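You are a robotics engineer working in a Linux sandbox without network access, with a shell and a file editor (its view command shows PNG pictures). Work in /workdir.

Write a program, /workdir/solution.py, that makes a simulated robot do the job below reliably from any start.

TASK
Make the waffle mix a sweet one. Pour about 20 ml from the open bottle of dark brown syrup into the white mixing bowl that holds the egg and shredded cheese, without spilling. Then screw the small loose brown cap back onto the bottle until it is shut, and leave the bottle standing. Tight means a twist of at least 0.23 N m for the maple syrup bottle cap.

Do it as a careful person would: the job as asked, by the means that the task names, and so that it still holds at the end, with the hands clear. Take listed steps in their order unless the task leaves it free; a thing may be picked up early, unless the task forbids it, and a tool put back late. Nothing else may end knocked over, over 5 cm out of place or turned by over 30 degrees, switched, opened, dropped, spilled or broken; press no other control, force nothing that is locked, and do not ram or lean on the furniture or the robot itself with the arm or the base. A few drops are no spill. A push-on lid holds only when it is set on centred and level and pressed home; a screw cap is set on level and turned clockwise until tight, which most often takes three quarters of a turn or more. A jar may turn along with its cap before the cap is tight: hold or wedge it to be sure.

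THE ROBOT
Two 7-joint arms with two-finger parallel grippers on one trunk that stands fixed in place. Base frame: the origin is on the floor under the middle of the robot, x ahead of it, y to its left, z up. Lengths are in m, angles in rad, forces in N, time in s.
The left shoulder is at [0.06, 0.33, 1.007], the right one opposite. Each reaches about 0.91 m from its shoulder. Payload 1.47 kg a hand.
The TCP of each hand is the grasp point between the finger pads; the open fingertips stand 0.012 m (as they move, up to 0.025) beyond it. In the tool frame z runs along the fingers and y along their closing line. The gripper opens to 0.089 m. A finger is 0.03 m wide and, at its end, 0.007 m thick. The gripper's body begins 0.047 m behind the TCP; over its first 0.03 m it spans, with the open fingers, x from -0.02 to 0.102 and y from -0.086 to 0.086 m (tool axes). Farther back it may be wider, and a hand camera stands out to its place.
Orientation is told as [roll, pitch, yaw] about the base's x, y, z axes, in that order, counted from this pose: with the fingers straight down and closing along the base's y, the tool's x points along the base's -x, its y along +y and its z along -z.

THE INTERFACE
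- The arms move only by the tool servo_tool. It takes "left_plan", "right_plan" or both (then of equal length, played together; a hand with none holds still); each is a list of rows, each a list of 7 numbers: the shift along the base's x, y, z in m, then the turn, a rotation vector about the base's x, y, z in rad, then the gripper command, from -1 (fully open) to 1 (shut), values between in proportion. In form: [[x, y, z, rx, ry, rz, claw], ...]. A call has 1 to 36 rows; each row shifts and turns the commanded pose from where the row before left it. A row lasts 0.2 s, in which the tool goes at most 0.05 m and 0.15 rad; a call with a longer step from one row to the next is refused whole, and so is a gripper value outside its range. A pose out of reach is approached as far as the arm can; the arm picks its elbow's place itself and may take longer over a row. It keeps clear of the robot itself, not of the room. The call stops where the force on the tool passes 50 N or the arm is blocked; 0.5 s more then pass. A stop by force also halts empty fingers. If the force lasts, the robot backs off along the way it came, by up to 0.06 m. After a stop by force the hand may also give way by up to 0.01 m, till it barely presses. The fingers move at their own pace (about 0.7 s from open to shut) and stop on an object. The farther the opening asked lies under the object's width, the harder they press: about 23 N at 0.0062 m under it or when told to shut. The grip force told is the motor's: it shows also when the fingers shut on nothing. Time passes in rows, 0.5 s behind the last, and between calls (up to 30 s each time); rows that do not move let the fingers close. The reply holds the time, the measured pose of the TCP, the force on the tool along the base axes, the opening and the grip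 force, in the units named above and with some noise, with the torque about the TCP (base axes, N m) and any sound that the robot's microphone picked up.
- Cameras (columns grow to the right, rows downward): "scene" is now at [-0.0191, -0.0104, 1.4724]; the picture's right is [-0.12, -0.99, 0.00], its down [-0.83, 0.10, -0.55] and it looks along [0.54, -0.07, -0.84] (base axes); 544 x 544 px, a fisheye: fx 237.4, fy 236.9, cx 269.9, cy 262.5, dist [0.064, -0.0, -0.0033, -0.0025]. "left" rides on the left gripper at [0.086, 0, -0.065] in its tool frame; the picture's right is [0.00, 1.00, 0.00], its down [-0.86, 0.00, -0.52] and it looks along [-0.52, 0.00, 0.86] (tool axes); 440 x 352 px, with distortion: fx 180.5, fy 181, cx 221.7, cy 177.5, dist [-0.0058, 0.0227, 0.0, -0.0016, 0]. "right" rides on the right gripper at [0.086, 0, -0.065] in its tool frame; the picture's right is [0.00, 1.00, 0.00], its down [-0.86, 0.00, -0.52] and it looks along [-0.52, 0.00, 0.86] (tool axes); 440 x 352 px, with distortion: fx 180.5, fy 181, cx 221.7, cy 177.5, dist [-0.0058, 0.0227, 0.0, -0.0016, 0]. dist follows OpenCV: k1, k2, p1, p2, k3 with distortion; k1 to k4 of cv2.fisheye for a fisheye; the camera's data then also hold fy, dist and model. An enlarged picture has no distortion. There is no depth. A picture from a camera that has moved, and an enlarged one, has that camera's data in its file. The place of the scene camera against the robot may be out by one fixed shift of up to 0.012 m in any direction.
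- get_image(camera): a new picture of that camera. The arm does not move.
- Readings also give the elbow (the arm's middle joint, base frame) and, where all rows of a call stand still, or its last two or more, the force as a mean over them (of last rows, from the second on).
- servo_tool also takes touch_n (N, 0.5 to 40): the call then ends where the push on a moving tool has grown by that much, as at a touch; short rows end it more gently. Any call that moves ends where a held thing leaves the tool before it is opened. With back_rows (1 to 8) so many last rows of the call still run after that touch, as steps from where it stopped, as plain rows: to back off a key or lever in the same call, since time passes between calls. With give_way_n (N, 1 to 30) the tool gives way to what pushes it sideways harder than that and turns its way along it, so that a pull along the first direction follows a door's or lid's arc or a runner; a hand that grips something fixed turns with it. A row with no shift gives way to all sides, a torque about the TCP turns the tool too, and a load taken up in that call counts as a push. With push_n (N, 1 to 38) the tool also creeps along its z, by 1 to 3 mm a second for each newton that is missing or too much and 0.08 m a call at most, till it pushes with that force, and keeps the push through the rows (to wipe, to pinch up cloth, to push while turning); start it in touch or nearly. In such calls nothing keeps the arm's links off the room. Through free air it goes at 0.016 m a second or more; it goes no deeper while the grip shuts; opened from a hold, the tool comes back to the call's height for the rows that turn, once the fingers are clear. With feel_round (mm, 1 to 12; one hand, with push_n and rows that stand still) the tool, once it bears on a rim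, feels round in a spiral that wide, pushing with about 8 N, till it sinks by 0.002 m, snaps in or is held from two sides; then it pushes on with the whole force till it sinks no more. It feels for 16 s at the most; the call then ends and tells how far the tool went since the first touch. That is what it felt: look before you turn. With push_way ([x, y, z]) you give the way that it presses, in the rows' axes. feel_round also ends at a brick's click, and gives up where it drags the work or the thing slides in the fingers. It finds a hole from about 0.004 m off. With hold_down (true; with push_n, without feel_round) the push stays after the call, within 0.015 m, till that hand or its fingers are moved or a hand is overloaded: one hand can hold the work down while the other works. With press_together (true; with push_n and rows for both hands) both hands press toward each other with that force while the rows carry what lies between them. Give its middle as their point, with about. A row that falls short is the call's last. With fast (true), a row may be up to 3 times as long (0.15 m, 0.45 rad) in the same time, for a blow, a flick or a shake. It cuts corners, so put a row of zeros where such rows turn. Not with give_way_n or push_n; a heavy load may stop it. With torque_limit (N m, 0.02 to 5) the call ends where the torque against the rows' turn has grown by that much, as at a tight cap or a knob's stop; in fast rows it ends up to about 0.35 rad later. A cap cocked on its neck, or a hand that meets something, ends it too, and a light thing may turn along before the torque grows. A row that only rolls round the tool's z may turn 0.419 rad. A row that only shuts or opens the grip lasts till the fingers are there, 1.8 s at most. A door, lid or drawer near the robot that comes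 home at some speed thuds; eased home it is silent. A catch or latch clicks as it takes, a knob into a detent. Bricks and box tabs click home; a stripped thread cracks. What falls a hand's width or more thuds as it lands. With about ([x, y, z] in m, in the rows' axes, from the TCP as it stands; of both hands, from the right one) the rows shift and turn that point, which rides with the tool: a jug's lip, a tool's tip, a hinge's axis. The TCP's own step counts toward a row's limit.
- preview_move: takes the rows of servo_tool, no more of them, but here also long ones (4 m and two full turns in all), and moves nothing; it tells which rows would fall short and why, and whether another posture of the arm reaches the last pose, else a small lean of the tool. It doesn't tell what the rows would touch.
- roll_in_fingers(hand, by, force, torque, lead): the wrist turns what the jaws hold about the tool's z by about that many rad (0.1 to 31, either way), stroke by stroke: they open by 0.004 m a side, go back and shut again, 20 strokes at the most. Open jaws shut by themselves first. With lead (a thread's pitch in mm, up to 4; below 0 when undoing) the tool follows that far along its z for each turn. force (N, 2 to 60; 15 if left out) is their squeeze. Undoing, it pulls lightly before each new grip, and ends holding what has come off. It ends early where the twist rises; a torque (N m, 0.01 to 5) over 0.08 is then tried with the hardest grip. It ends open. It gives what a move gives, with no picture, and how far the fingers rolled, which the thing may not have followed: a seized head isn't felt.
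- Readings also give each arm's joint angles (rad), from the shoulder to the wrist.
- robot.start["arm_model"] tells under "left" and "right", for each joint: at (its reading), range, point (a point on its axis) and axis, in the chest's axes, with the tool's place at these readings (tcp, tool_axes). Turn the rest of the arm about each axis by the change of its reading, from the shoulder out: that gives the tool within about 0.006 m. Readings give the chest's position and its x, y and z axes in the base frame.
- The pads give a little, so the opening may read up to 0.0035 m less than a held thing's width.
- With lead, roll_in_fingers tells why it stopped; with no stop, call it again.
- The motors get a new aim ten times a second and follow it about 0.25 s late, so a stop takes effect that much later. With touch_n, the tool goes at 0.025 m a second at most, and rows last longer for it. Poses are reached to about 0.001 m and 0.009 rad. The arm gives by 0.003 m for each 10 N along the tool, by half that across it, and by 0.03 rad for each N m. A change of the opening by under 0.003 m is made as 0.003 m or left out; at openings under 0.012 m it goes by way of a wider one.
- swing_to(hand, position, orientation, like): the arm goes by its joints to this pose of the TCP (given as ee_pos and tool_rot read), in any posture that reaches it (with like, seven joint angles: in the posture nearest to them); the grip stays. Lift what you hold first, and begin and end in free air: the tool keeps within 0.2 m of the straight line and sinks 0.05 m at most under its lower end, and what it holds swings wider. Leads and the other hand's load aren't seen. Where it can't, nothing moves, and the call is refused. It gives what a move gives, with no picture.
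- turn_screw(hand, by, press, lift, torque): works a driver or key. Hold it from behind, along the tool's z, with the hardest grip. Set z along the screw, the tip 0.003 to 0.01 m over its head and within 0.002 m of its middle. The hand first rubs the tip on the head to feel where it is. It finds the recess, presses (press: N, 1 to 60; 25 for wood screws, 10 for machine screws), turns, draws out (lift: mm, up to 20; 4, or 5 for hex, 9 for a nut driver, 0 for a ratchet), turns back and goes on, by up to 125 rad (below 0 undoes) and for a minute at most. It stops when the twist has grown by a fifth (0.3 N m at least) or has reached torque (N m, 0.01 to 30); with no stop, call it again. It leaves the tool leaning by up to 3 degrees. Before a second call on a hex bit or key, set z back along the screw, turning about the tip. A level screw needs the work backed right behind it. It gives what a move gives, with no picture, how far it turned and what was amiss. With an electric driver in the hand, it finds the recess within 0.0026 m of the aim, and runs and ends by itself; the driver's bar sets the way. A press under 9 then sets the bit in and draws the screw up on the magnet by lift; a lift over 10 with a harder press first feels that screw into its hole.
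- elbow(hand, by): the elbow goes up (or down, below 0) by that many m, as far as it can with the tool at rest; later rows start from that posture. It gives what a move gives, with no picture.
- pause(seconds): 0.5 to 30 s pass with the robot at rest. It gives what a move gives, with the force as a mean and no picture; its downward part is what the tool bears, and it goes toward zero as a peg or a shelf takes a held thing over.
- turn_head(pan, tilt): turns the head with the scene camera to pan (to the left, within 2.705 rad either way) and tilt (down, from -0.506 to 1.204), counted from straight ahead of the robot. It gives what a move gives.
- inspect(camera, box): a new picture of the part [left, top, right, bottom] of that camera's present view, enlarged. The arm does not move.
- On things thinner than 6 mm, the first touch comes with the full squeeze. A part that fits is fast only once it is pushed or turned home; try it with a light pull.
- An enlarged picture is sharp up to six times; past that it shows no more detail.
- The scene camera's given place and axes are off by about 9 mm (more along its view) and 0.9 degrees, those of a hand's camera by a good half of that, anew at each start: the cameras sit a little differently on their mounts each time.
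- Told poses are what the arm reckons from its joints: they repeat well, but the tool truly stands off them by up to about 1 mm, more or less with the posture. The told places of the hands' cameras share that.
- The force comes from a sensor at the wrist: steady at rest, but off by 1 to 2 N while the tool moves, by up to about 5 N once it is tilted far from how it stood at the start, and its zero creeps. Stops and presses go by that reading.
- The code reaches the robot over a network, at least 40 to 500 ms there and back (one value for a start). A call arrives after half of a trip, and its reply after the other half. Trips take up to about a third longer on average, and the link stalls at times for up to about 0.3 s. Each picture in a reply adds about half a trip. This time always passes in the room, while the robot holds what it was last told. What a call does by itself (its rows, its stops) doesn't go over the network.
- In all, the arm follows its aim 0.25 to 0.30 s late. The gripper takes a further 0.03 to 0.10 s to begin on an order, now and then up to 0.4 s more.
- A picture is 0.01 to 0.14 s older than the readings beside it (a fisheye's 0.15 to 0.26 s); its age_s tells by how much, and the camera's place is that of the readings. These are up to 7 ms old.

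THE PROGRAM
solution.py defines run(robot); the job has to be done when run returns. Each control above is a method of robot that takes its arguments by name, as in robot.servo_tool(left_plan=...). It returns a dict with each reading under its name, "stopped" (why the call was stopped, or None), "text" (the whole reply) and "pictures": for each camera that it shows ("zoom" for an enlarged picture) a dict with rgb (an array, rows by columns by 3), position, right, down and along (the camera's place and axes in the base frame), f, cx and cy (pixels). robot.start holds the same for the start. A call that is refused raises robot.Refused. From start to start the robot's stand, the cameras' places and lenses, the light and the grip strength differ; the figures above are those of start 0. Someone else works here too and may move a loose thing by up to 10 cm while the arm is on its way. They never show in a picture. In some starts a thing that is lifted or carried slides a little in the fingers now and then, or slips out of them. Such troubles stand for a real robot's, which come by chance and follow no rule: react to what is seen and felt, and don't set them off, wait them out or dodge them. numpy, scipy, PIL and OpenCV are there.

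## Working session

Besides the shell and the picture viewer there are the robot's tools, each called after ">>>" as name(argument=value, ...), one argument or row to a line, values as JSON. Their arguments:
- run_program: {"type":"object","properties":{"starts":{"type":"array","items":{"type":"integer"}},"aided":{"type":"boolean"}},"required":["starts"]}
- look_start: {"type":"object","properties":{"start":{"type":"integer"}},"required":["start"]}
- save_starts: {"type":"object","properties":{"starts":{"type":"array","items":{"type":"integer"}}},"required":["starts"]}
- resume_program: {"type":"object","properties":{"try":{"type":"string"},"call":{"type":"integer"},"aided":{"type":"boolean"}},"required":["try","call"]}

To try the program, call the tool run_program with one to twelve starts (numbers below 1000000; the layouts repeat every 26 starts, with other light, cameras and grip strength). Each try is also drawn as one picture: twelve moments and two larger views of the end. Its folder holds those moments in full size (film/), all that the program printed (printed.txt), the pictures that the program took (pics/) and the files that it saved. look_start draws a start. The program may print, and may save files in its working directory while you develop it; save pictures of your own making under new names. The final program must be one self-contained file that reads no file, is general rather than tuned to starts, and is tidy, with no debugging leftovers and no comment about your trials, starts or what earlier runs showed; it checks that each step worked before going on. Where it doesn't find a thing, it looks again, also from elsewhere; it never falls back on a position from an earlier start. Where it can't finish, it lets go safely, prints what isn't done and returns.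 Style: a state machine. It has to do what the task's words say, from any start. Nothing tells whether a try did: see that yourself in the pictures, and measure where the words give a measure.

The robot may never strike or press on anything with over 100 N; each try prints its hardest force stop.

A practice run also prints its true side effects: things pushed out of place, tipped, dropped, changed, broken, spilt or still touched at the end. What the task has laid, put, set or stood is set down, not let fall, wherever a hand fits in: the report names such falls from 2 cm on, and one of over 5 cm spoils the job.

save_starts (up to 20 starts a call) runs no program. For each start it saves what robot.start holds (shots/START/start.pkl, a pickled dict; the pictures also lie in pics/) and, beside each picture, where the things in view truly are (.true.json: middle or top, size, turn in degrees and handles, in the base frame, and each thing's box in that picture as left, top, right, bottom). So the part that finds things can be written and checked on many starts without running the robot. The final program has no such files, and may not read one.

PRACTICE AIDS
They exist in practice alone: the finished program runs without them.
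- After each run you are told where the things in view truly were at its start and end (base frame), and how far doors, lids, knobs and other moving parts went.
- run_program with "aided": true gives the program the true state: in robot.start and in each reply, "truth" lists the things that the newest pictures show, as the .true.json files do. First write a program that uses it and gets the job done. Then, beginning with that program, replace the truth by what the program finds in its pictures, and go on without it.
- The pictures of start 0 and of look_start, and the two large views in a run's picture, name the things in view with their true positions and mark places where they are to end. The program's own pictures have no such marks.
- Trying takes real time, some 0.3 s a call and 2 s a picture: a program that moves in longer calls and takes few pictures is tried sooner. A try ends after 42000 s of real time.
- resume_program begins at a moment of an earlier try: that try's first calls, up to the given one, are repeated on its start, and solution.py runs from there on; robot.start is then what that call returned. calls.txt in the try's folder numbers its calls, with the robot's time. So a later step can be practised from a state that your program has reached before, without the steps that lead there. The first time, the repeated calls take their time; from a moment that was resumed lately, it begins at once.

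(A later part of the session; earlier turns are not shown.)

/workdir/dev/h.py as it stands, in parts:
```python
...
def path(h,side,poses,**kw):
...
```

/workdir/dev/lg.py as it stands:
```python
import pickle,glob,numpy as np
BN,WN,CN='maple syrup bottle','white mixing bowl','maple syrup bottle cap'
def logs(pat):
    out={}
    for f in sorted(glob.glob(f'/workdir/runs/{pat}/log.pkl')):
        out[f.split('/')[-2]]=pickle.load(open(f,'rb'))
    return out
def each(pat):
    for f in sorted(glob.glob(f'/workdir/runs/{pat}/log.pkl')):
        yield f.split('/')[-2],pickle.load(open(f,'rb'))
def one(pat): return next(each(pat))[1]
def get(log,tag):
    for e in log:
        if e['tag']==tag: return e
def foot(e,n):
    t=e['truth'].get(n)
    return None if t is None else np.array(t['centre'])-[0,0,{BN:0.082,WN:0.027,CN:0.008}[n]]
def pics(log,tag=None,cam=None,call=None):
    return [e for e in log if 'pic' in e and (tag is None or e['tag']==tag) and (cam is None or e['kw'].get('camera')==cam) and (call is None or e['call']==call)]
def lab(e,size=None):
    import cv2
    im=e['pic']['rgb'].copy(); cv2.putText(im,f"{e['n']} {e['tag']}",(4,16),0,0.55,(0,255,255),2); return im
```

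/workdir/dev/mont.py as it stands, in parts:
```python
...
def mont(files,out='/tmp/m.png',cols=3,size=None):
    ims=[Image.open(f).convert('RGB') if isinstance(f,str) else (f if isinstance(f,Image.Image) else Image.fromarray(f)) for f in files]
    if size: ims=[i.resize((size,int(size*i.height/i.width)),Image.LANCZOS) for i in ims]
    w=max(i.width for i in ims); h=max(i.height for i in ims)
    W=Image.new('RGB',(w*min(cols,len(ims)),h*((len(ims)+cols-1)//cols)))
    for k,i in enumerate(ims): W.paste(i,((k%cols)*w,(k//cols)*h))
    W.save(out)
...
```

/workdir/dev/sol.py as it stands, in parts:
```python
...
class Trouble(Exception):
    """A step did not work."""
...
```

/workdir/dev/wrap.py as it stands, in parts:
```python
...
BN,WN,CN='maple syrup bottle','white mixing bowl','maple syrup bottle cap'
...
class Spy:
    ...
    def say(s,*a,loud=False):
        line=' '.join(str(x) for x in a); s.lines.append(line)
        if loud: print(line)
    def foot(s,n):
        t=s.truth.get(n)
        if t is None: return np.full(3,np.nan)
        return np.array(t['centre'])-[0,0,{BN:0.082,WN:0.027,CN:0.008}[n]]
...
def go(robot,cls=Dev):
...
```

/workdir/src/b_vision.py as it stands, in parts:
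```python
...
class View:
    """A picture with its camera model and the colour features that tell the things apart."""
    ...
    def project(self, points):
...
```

```bash
cd /workdir; cp solution.py dev/safe_v1.py; cat > dev/force.py <<'EOF'
"""dev: forces recovery paths"""
from wrap import *
import sol
class Undo(Dev):
    done=False
    def tighten(s):
        sol.LEAST_TURN=2.5 if s.done else 100; s.done=True
        return super().tighten()
    def find_cap(s):
        real=sol.spot_cap; calls=[]
        def fake(*a):
            calls.append(1); return None if len(calls)==1 else real(*a)
        sol.spot_cap=fake
        try: super().find_cap()
        finally: sol.spot_cap=real
        s.robot.say('left find cap err',(s.cap-s.robot.foot(CN))*1000,loud=True)
class Miss(Dev):
    done=False; moved=False
    def seat_cap(s):
        if not s.done:
            s.done=True; s.bottle=s.bottle+[0.0,0.019,0]
        return super().seat_cap()
    def find_bowl(s,near,span):
        v=super().find_bowl(near,span)
        if s.robot.tag=='pour' and not s.moved:
            s.moved=True; s.bowl=s.bowl+[-0.04,0.03,0]
        return v
class GiveUp(Dev):
    def seat_cap(s):
        raise Trouble('forced')
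EOF
cat > solution.py <<'EOF'
import sys; sys.path.insert(0,'/workdir/dev')
from force import *
def run(robot): go(robot,Undo)
EOF
```

```text
(no output)
```

>>> run_program(
  starts=[46],
  aided=true,
)

```text
start 46: the program ran to its end; ended at 276 s after 146 calls; force stops 0; side effects: none; picture: runs/024_start46/film.png
truly, at the start (base frame, m): maple syrup bottle middle [0.75, -0.13, 1.016], turned -90.0 degrees; white mixing bowl middle [0.715, 0.019, 0.961], turned -90.0 degrees; maple syrup bottle cap middle [0.68, 0.15, 0.942], turned -90.0 degrees; steel fork middle [0.652, -0.203, 0.942], turned 74.0 degrees
truly, at the end (base frame, m): maple syrup bottle middle [0.753, -0.129, 1.016], turned -78.0 degrees; white mixing bowl middle [0.715, 0.019, 0.961], turned -90.0 degrees; steel fork middle [0.652, -0.203, 0.942], turned 74.0 degrees; maple syrup bottle cap middle [0.753, -0.129, 1.094], turned 107.0 degrees; steel spoon middle [0.823, -0.199, 0.942], turned 12.0 degrees; wooden chopping board middle [0.771, -0.066, 0.924], turned -90.0 degrees; steel frying pan middle [0.761, -0.637, 0.965], turned -78.0 degrees
truly, parts that move: fourth counter drawer slides from 0 (shut) to 380 (open) mm: 0 at the start, 0 to 0 on the way, 0 at the end; waffle maker lid turns from 0 (shut) to 114 (open) degrees: 114 at the start, 114 to 114 on the way, 114 at the end; waffle maker switch slides from 0 (shut) to 12 (open) mm: 0 at the start, 0 to 0 on the way, 0 at the end; third counter drawer slides from 0 (shut) to 380 (open) mm: 0 at the start, 0 to 0 on the way, 0 at the end
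left find cap err [-3.  10.7  0.1]
TIGHTEN: the cap did not run down its thread
Poured 20.0 ml.
```

```bash
cd /workdir; cat runs/024_start46/dev.txt; cat > solution.py <<'EOF'
import sys; sys.path.insert(0,'/workdir/dev')
from force import *
def run(robot): go(robot,Miss)
EOF
```

```text
-- clear_view 0 0.0
-- survey 2 11.3
-- calibrate 5 12.7
cal R [-3.1  4.9  4.7] bottle err [ 0.4  0.8 -1.1] bowl err [ 1.   3.8 -1.1]
-- gauge 20 24.5
gauge level 88.5 poured 0.0 [0.5 0.1 0.1]
-- pour 23 28.0
-- gauge 38 53.5
gauge level 79.4 poured 20.0 [0.7 0.6 0.1]
-- fetch_cap 41 55.0
left find cap err [-3.  10.7  0.1]
cal L [-6.   2.7 -0. ] cap in tool [-1.  -0.  26.6]
-- choose_stand 61 77.9
stand [-85.5 154.    0.1]
-- hold_bottle 66 81.9
-- bring_bottle 69 82.8
-- hold_bottle 77 100.1
hold err [ 1.1 -0.6 -0.9]
-- seat_cap 83 105.5
seat feels 1 [array([-6.3, -3.4, -0.3]), array([-0.4,  0.3, -0.4]), array([  0.7,   2.3, -10.3])] cap-bottle [  1.   1. 154.] 1
-- tighten 91 121.3
TIGHTEN: the cap did not run down its thread
-- recover 94 180.7
rolled [(4.398, 3, 'ue asked for'), (0.017, 2, 'ue asked for'), (-7.348, 4, 's still held')] cap-bottle [  0.   1. 160.]
-- survey 102 192.1
-- hold_bottle 105 193.3
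hold err [-1.3  1.1 -0.9]
-- seat_cap 114 203.9
seat feels 1 [array([-6.4, -2.9,  0.1]), array([0.2, 0.4, 0.1]), array([ 1.3, -1.4, -9.9])] cap-bottle [  0.   0. 154.] 0
-- tighten 122 217.8
rolled [(4.398, 3, 'ue asked for'), (0.017, 2, 'ue asked for'), (-7.348, 4, 's still held'), (4.485, 3, 'ue asked for'), (0.017, 2, 'ue asked for')] cap-bottle [  0.   0. 151.]
-- return_bottle 130 254.3
-- return_bottle 137 267.1
-- finish 140 268.5
Poured 20.0 ml.
The cap is tight and the bottle stands in its place.
```

>>> run_program(
  starts=[47],
  aided=true,
)

```text
start 47: the program ran to its end; ended at 760 s after 440 calls; force stops 0; side effects: syrup/cap on the floor; picture: runs/025_start47/film.png
truly, at the start (base frame, m): maple syrup bottle middle [0.7, -0.13, 1.016], turned -90.0 degrees; white mixing bowl middle [0.665, 0.019, 0.961], turned -90.0 degrees; maple syrup bottle cap middle [0.63, 0.15, 0.942], turned -90.0 degrees
truly, at the end (base frame, m): maple syrup bottle middle [0.701, -0.13, 1.016], turned -103.0 degrees; white mixing bowl middle [0.665, 0.019, 0.961], turned -90.0 degrees; steel fork middle [0.602, -0.203, 0.942], turned 74.0 degrees; steel spoon middle [0.773, -0.2, 0.942], turned 12.0 degrees; wooden chopping board middle [0.721, -0.066, 0.924], turned -90.0 degrees; steel frying pan middle [0.711, -0.637, 0.965], turned -78.0 degrees
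truly, parts that move: fourth counter drawer slides from 0 (shut) to 380 (open) mm: 0 at the start, 0 to 0 on the way, 0 at the end; waffle maker lid turns from 0 (shut) to 114 (open) degrees: 114 at the start, 114 to 114 on the way, 114 at the end; waffle maker switch slides from 0 (shut) to 12 (open) mm: 0 at the start, 0 to 0 on the way, 0 at the end; third counter drawer slides from 0 (shut) to 380 (open) mm: 0 at the start, 0 to 0 on the way, 0 at the end
TIGHTEN: the cap did not run down its thread
RETURN_BOTTLE: the bottle is not in its place between the fingers
BRING_BOTTLE: the right hand did not arrive: stopped in row 1 (left hand): 
FETCH_CAP: the cap is not in the fingers
SEAT_CAP: the cap does not go over the neck as it is held
CHOOSE_STAND: the left hand did not arrive: stopped in row 5 (left hand): t
FETCH_CAP: the left hand did not arrive: out of reach
Poured 19.3 ml.
Not done: the cap is not screwed on.
2 x FETCH_CAP: the left hand did not arrive: out
```

```bash
cd /workdir; cp dev/safe_v1.py solution.py; cat runs/025_start47/dev.txt | cut -c1-420 | head -90
```

```text
-- clear_view 0 0.0
-- survey 2 9.7
-- calibrate 5 11.1
cal R [-0.1  4.5  6.8] bottle err [ 0.8 -1.  -0.6] bowl err [-1.  -2.6 -0.6]
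-- gauge 20 25.4
gauge level 83.3 poured 0.0 [ 0.8 -1.4 -0.7]
-- pour 23 30.2
-- pour 33 46.4
-- gauge 45 69.7
gauge level 74.6 poured 19.3 [ 0.7 -1.5 -0.6]
-- fetch_cap 48 71.3
cal L [12.4 -5.1  0. ] cap in tool [ 0.4  0.5 26.9]
-- choose_stand 66 93.7
stand [-72.6 137.2  -0.6]
-- hold_bottle 71 98.7
-- bring_bottle 74 99.7
-- hold_bottle 82 118.4
hold err [ 0.3  0.1 -0.6]
-- seat_cap 88 125.2
seat feels 4 [array([-6.4, -3.4, -0.2]), array([-0.2,  0.4,  0.2]), array([-0.5, -5.2,  0. ]), array([3.4, 1.2, 0. ]), array([ 2.3,  8.5, -2.1]), array([-3.6, -1.1, -0.3]), array([ 2.8, -1.3, -0.1]), array([-2. ,  2.7, -0.5]), array([ -3.2,  11.7, -27.6])] cap-bottle [ -3.  31. 138.] 3
-- tighten 108 208.3
TIGHTEN: the cap did not run down its thread
-- recover 116 242.6
rolled [(4.712, 2, 't on nothing'), (0.0, 0, 'hold nothing'), (0.0, 0, 'hold nothing'), (0.0, 0, 'hold nothing'), (0.0, 0, 'hold nothing')] cap-bottle [117. 108. -23.]
-- survey 125 259.9
-- return_bottle 128 261.1
RETURN_BOTTLE: the bottle is not in its place between the fingers
-- recover 141 277.1
-- survey 149 292.9
-- return_bottle 152 294.1
-- return_bottle 168 322.2
-- fetch_cap 171 323.8
cal L [10.8 -3.2  0. ] cap in tool [ 0.7 -0.2 25.5]
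-- choose_stand 192 347.8
stand [-68.5 143.3  -0.6]
-- hold_bottle 197 353.4
-- bring_bottle 200 354.4
BRING_BOTTLE: the right hand did not arrive: stopped in row 1 (left hand): the held thing left the tool; the commanded pose is now the measured one
-- recover 206 362.3
-- survey 213 377.7
-- return_bottle 216 378.9
-- fetch_cap 222 384.8
FETCH_CAP: the cap is not in the fingers
-- recover 242 410.2
-- survey 249 423.4
-- return_bottle 252 424.6
-- fetch_cap 258 431.3
cal L [11.5 -5.6  0. ] cap in tool [ 1.6  0.4 26.5]
-- choose_stand 279 456.1
stand [-72.5 139.3  -0.6]
-- hold_bottle 284 461.8
-- bring_bottle 287 462.8
-- hold_bottle 295 481.4
hold err [ 0.7 -0.5 -0.6]
-- seat_cap 301 487.9
seat feels 5 [array([-5.9, -3.2,  0.2]), array([-0.2,  0.1,  0.1]), array([ 5.4, -0.3,  0.2]), array([3.3, 0.9, 0.1]), array([9.6, 0.2, 0. ]), array([-3.5, -2. ,  0. ]), array([ 2.1, -3. ,  0.2]), array([-1.7,  4.1, -0.1]), array([-2.7, -2.3,  0. ]), array([ 2. , -4.1, -0.1]), array([  0.7, -10.6,   0.2]), array([ 102.3,  163.5, -184.9])] cap-bottle [103. 164. -20.] 180
SEAT_CAP: the cap does not go over the neck as it is held
-- recover 331 613.5
-- survey 338 629.8
-- return_bottle 341 631.0
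-- return_bottle 357 658.9
-- fetch_cap 360 661.3
cal L [12.1 -4.6  0. ] cap in tool [ 0.4  0.2 26. ]
-- choose_stand 381 686.2
CHOOSE_STAND: the left hand did not arrive: stopped in row 5 (left hand): the held thing left the tool; the commanded pose is now the measured one
-- recover 386 692.1
-- survey 392 702.1
-- return_bottle 395 703.3
-- fetch_cap 401 709.9
FETCH_CAP: the left hand did not arrive: out of reach
-- recover 405 716.5
-- survey 412 727.4
-- return_bottle 415 728.6
-- fetch_cap 421 734.4
FETCH_CAP: the left hand did not arrive: out of reach
-- recover 425 740.8
-- survey 432 752.2
-- finish 435 753.4
Poured 19.3 ml.
Not done: the cap is not screwed on.
```

View /workdir/runs/025_start47/film.png

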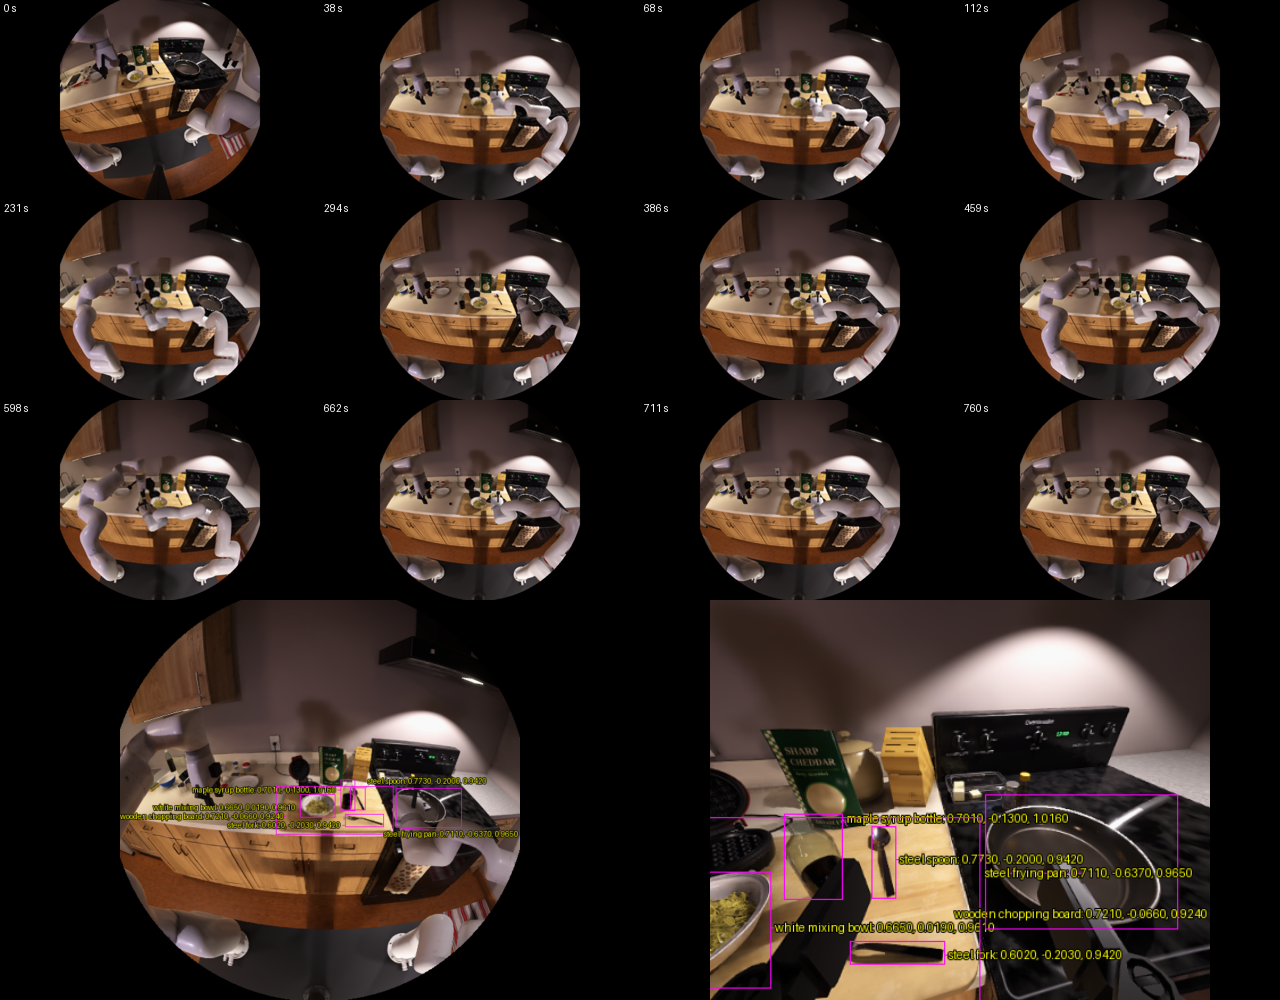

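```bash
cd /workdir; cat > dev/t18.py <<'EOF'
import sys; sys.path.insert(0,'/workdir/dev')
from lg import *
np.set_printoptions(precision=3,suppress=True,linewidth=200)
log=one(sys.argv[1]); last=None
for e in log:
    t=e['truth'].get(CN); r=e['read']
    if t is None or not int(sys.argv[2])<=e['n']<=int(sys.argv[3]): continue
    key=(tuple(t['centre']),t['tilt'],round(r.get('left_opening',0),3),r.get('stopped'))
    if key!=last and 'left_opening' in r:
        print(e['n'],e['tag'][:6],e['call'][:5],'t',r['time_s'],'cap',t['centre'],t['tilt'],CN in e['seen'],'L',np.array(r['left_ee_pos']),r['left_opening'],r['left_finger_force'],(r['stopped'] or '')[-50:],[l for l in r['text'].split('\n') if 'sound' in l])
    last=key
EOF
python3 dev/t18.py '025*' 108 130; echo; python3 dev/t18.py '025*' 183 292;  echo; python3 dev/t18.py '025*' 374 410
```

```text
109 tighte roll_ t 230.5 cap [0.705, 0.264, 0.922] 180 True L [0.599 0.181 1.104] 0.0 20.4 the grip shut on nothing []
110 tighte servo t 231.5 cap [0.705, 0.264, 0.922] 180 True L [0.598 0.181 1.111] 0.0 20.3  []
111 tighte roll_ t 233.8 cap [0.705, 0.264, 0.922] 180 True L [0.598 0.181 1.111] 0.0 20.1 the jaws are shut, and hold nothing []
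112 tighte servo t 234.8 cap [0.705, 0.264, 0.922] 180 True L [0.598 0.181 1.111] 0.0 20.0  []
113 tighte roll_ t 237.1 cap [0.705, 0.264, 0.922] 180 True L [0.598 0.181 1.111] 0.0 20.2 the jaws are shut, and hold nothing []
114 tighte servo t 238.1 cap [0.705, 0.264, 0.922] 180 True L [0.598 0.181 1.112] 0.0 20.7  []
115 tighte roll_ t 240.3 cap [0.705, 0.264, 0.922] 180 True L [0.598 0.181 1.112] 0.0 20.1 the jaws are shut, and hold nothing []
119 recove servo t 244.7 cap [0.705, 0.264, 0.922] 180 True L [0.598 0.181 1.112] 0.0516 0.1  []
129 return servo t 266.9 cap [0.705, 0.264, 0.922] 180 True L [0.421 0.359 1.199] 0.0516 0.0  []

184 fetch_ servo t 338.6 cap [0.705, 0.264, 0.922] 180 True L [0.704 0.264 0.992] 0.0516 0.0  []
187 fetch_ servo t 340.5 cap [0.705, 0.264, 0.922] 180 True L [0.706 0.264 0.96 ] 0.0516 0.1  []
188 fetch_ servo t 344.1 cap [0.705, 0.264, 0.922] 180 True L [0.706 0.264 0.936] 0.0516 0.1 es on the row's line, as far along as the tool got []
189 fetch_ servo t 345.1 cap [0.705, 0.264, 0.922] 180 True L [0.706 0.263 0.941] 0.0516 0.2  []
190 fetch_ servo t 346.3 cap [0.706, 0.264, 0.922] 180 True L [0.706 0.263 0.941] 0.0283 25.1  []
191 fetch_ servo t 347.8 cap [0.706, 0.264, 0.982] 180 True L [0.706 0.263 1.   ] 0.0283 25.2  []
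193 choose servo t 350.5 cap [0.618, 0.207, 1.106] 180 True L [0.618 0.207 1.124] 0.0283 24.9  []
197 choose servo t 353.4 cap [0.596, 0.292, 1.129] 180 True L [0.596 0.292 1.148] 0.0283 24.3  []
201 bring_ servo t 357.2 cap [0.596, 0.292, 1.129] 180 True L [0.596 0.292 1.148] 0.0283 24.5  []
203 bring_ servo t 359.5 cap [0.596, 0.292, 1.129] 180 True L [0.596 0.292 1.148] 0.0283 25.0  []
204 bring_ servo t 361.3 cap [0.595, 0.294, 1.095] 163 True L [0.596 0.292 1.148] 0.0281 0.0  []
206 bring_ servo t 362.3 cap [0.693, 0.325, 0.922] 179 True L [0.596 0.292 1.148] 0.0 19.9 e tool; the commanded pose is now the measured one []
207 recove servo t 363.5 cap [0.693, 0.325, 0.922] 180 True L [0.596 0.292 1.148] 0.0 19.6  []
209 recove servo t 371.1 cap [0.693, 0.325, 0.922] 180 True L [0.421 0.36  1.2  ] 0.0 20.0 es on the row's line, as far along as the tool got []
210 recove servo t 372.5 cap [0.693, 0.325, 0.922] 180 True L [0.421 0.36  1.2  ] 0.0 20.1  []
225 fetch_ servo t 388.6 cap [0.693, 0.325, 0.922] 180 True L [0.42 0.36 1.2 ] 0.052 0.1  []
229 fetch_ servo t 393.8 cap [0.693, 0.325, 0.922] 180 True L [0.695 0.323 1.019] 0.052 0.1  []
232 fetch_ servo t 397.2 cap [0.693, 0.325, 0.922] 180 True L [0.694 0.323 0.989] 0.052 0.0  []
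235 fetch_ servo t 400.5 cap [0.693, 0.325, 0.922] 180 True L [0.695 0.325 0.993] 0.052 0.1  []
238 fetch_ servo t 402.5 cap [0.693, 0.325, 0.922] 180 True L [0.692 0.323 0.956] 0.052 0.0  []
239 fetch_ servo t 405.9 cap [0.693, 0.325, 0.922] 180 True L [0.692 0.324 0.936] 0.052 0.1 es on the row's line, as far along as the tool got []
240 fetch_ servo t 407.2 cap [0.693, 0.325, 0.922] 180 True L [0.693 0.323 0.94 ] 0.052 0.0  []
241 fetch_ servo t 408.6 cap [0.693, 0.325, 0.922] 180 True L [0.693 0.323 0.941] 0.0283 24.9  []
242 fetch_ servo t 410.2 cap [0.693, 0.325, 0.982] 180 True L [0.692 0.323 1.001] 0.0283 0.3  []
243 recove servo t 411.6 cap [0.697, 0.324, 0.922] 180 True L [0.692 0.323 1.001] 0.0516 0.1  []
253 return servo t 428.5 cap [0.697, 0.324, 0.922] 180 True L [0.421 0.359 1.2  ] 0.0516 0.1  []
256 return servo t 431.3 cap [0.697, 0.324, 0.922] 180 True L [0.421 0.359 1.2  ] 0.0516 0.1  []
261 fetch_ servo t 434.9 cap [0.697, 0.324, 0.922] 180 True L [0.42  0.359 1.2  ] 0.0516 0.0  []
265 fetch_ servo t 440.2 cap [0.697, 0.324, 0.922] 180 True L [0.696 0.323 1.017] 0.0516 0.1  []
268 fetch_ servo t 443.6 cap [0.697, 0.324, 0.922] 180 True L [0.697 0.322 0.99 ] 0.0516 0.1  []
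271 fetch_ servo t 446.9 cap [0.697, 0.324, 0.922] 180 True L [0.695 0.323 0.992] 0.0516 0.1  []
274 fetch_ servo t 448.9 cap [0.697, 0.324, 0.922] 180 True L [0.696 0.323 0.956] 0.0516 0.0  []
275 fetch_ servo t 451.9 cap [0.697, 0.324, 0.922] 180 True L [0.696 0.322 0.936] 0.0516 0.3 es on the row's line, as far along as the tool got []
276 fetch_ servo t 452.9 cap [0.697, 0.324, 0.922] 180 True L [0.696 0.322 0.941] 0.0516 0.0  []
277 fetch_ servo t 454.3 cap [0.696, 0.324, 0.922] 180 True L [0.696 0.322 0.94 ] 0.0283 25.2  []
278 fetch_ servo t 456.1 cap [0.696, 0.324, 0.982] 180 True L [0.696 0.322 1.   ] 0.0283 24.9  []
280 choose servo t 458.9 cap [0.619, 0.208, 1.106] 180 True L [0.619 0.206 1.124] 0.0283 24.8  []
284 choose servo t 461.8 cap [0.592, 0.29, 1.13] 179 True L [0.592 0.288 1.149] 0.0283 25.1  []
288 bring_ servo t 465.5 cap [0.592, 0.29, 1.13] 179 True L [0.592 0.288 1.149] 0.0283 25.2  []
290 bring_ servo t 467.8 cap [0.592, 0.29, 1.13] 179 True L [0.592 0.288 1.149] 0.0283 25.5  []

376 fetch_ servo t 678.6 cap [0.696, 0.323, 0.922] 180 True L [0.695 0.323 0.956] 0.0524 0.0  []
377 fetch_ servo t 681.7 cap [0.696, 0.323, 0.922] 180 True L [0.695 0.323 0.936] 0.0524 0.7 es on the row's line, as far along as the tool got []
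378 fetch_ servo t 682.7 cap [0.696, 0.323, 0.922] 180 True L [0.695 0.323 0.94 ] 0.0524 0.0  []
379 fetch_ servo t 684.6 cap [0.696, 0.323, 0.922] 180 True L [0.695 0.323 0.941] 0.0283 24.6  []
380 fetch_ servo t 686.2 cap [0.695, 0.323, 0.982] 180 True L [0.695 0.323 1.   ] 0.0283 24.7  []
382 choose servo t 689.0 cap [0.619, 0.207, 1.105] 179 True L [0.619 0.207 1.124] 0.0283 24.9  []
386 choose servo t 692.1 cap [0.541, 0.423, 0.942] 100 True L [0.595 0.293 1.149] 0.0084 2.7 e tool; the commanded pose is now the measured one []
387 recove servo t 693.8 cap [0.541, 0.423, 0.942] 100 False L [0.595 0.293 1.149] 0.052 0.1  []
396 return servo t 707.2 cap [0.541, 0.423, 0.942] 100 False L [0.42 0.36 1.2 ] 0.052 0.0  []
399 return servo t 709.9 cap [0.541, 0.423, 0.942] 100 False L [0.42 0.36 1.2 ] 0.052 0.0  []
404 fetch_ servo t 712.5 cap [0.541, 0.423, 0.942] 100 False L [0.42 0.36 1.2 ] 0.052 0.0  []
```

```bash
cd /workdir; for d in runs/019* runs/020* runs/021* runs/022* runs/024*; do [ -f $d/dev.txt ] && echo "$(basename $d) $(grep -E '^[A-Z_]+:' $d/dev.txt | cut -c1-48 | tr '\n' '|')"; done; python3 - <<'EOF'
import sys; sys.path.insert(0,'/workdir/dev')
from lg import *; from mont import mont
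log=one('025*')
z=pics(log,'fetch_cap','left','inspect')
print([e['n'] for e in z])
mont([lab(e) for e in (z[1],z[2],z[4],z[5],z[7],z[8])],cols=3,size=330)
EOF
```

```text
019_start13 
019_start14 
019_start25 
019_start29 
020_start25 
020_start29 
020_start30 
020_start31 
020_start32 
020_start33 
021_start25 POUR: the bottle is not in its place between the|BRING_BOTTLE: the bottle slipped out of the fing|
021_start29 
022_start34 POUR: the bowl is not to be seen|POUR: the bowl is not to be seen|POUR: the bowl is not to be seen|
022_start35 BRING_BOTTLE: the bottle is not in its place bet|BRING_BOTTLE: the bottle is not in its place bet|
022_start36 
022_start37 
022_start38 
022_start39 
022_start40 
022_start41 BRING_BOTTLE: the bottle slipped out of the fing|
022_start42 
022_start43 POUR: the bottle slipped out of the fingers|
022_start44 POUR: the bottle slipped out of the fingers|
022_start45 
024_start46 TIGHTEN: the cap did not run down its thread|
[54, 57, 60, 177, 180, 183, 186, 228, 231, 234, 237, 264, 267, 270, 273, 366, 369, 372, 375]
```

View /tmp/m.png

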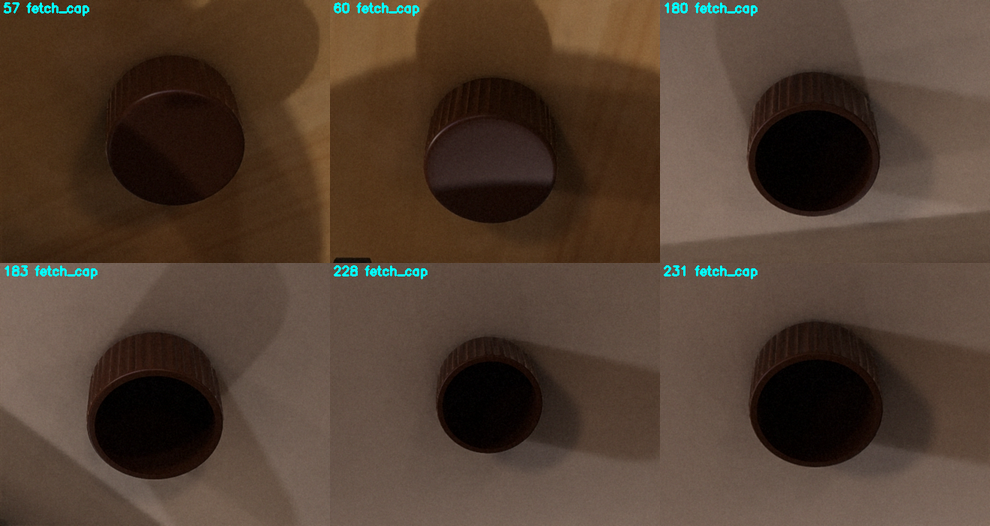

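```bash
cd /workdir; python3 - <<'EOF'
import sys; sys.path.insert(0,'/workdir/dev')
from lg import *; from mont import mont; from sol import *
ims=[]
for pat in ('022_start36','025*'):
    log=one(pat)
    e=pics(log,'choose_stand','left','get_image')[0]
    v=View(e['pic']); w=foot(e,WN)
    xs=np.arange(0.25,-0.25,-0.001); ys=np.arange(0.55,-0.1,-0.001)
    Y,X=np.meshgrid(ys,xs)
    P=np.stack([w[0]+X,w[1]+Y,np.full_like(X,0.92)],-1)
    px=v.project(P).astype(np.float32)
    im=cv2.remap(e['pic']['rgb'],px[...,0],px[...,1],cv2.INTER_LINEAR)
    for d,c in (((-0.08,0.15),(0,255,0)),((-0.04,0.30),(255,0,0))):
        cv2.circle(im,(int((0.55-d[1])*1000),int((0.25-d[0])*1000)),20,c,2)
    ims.append(im); print(w)
e=pics(log,'fetch_cap','scene','inspect')[0]; ims.append(e['pic']['rgb'])
mont(ims,cols=3,size=440)
EOF
```

```text
[0.665 0.019 0.934]
[0.665 0.019 0.934]
```

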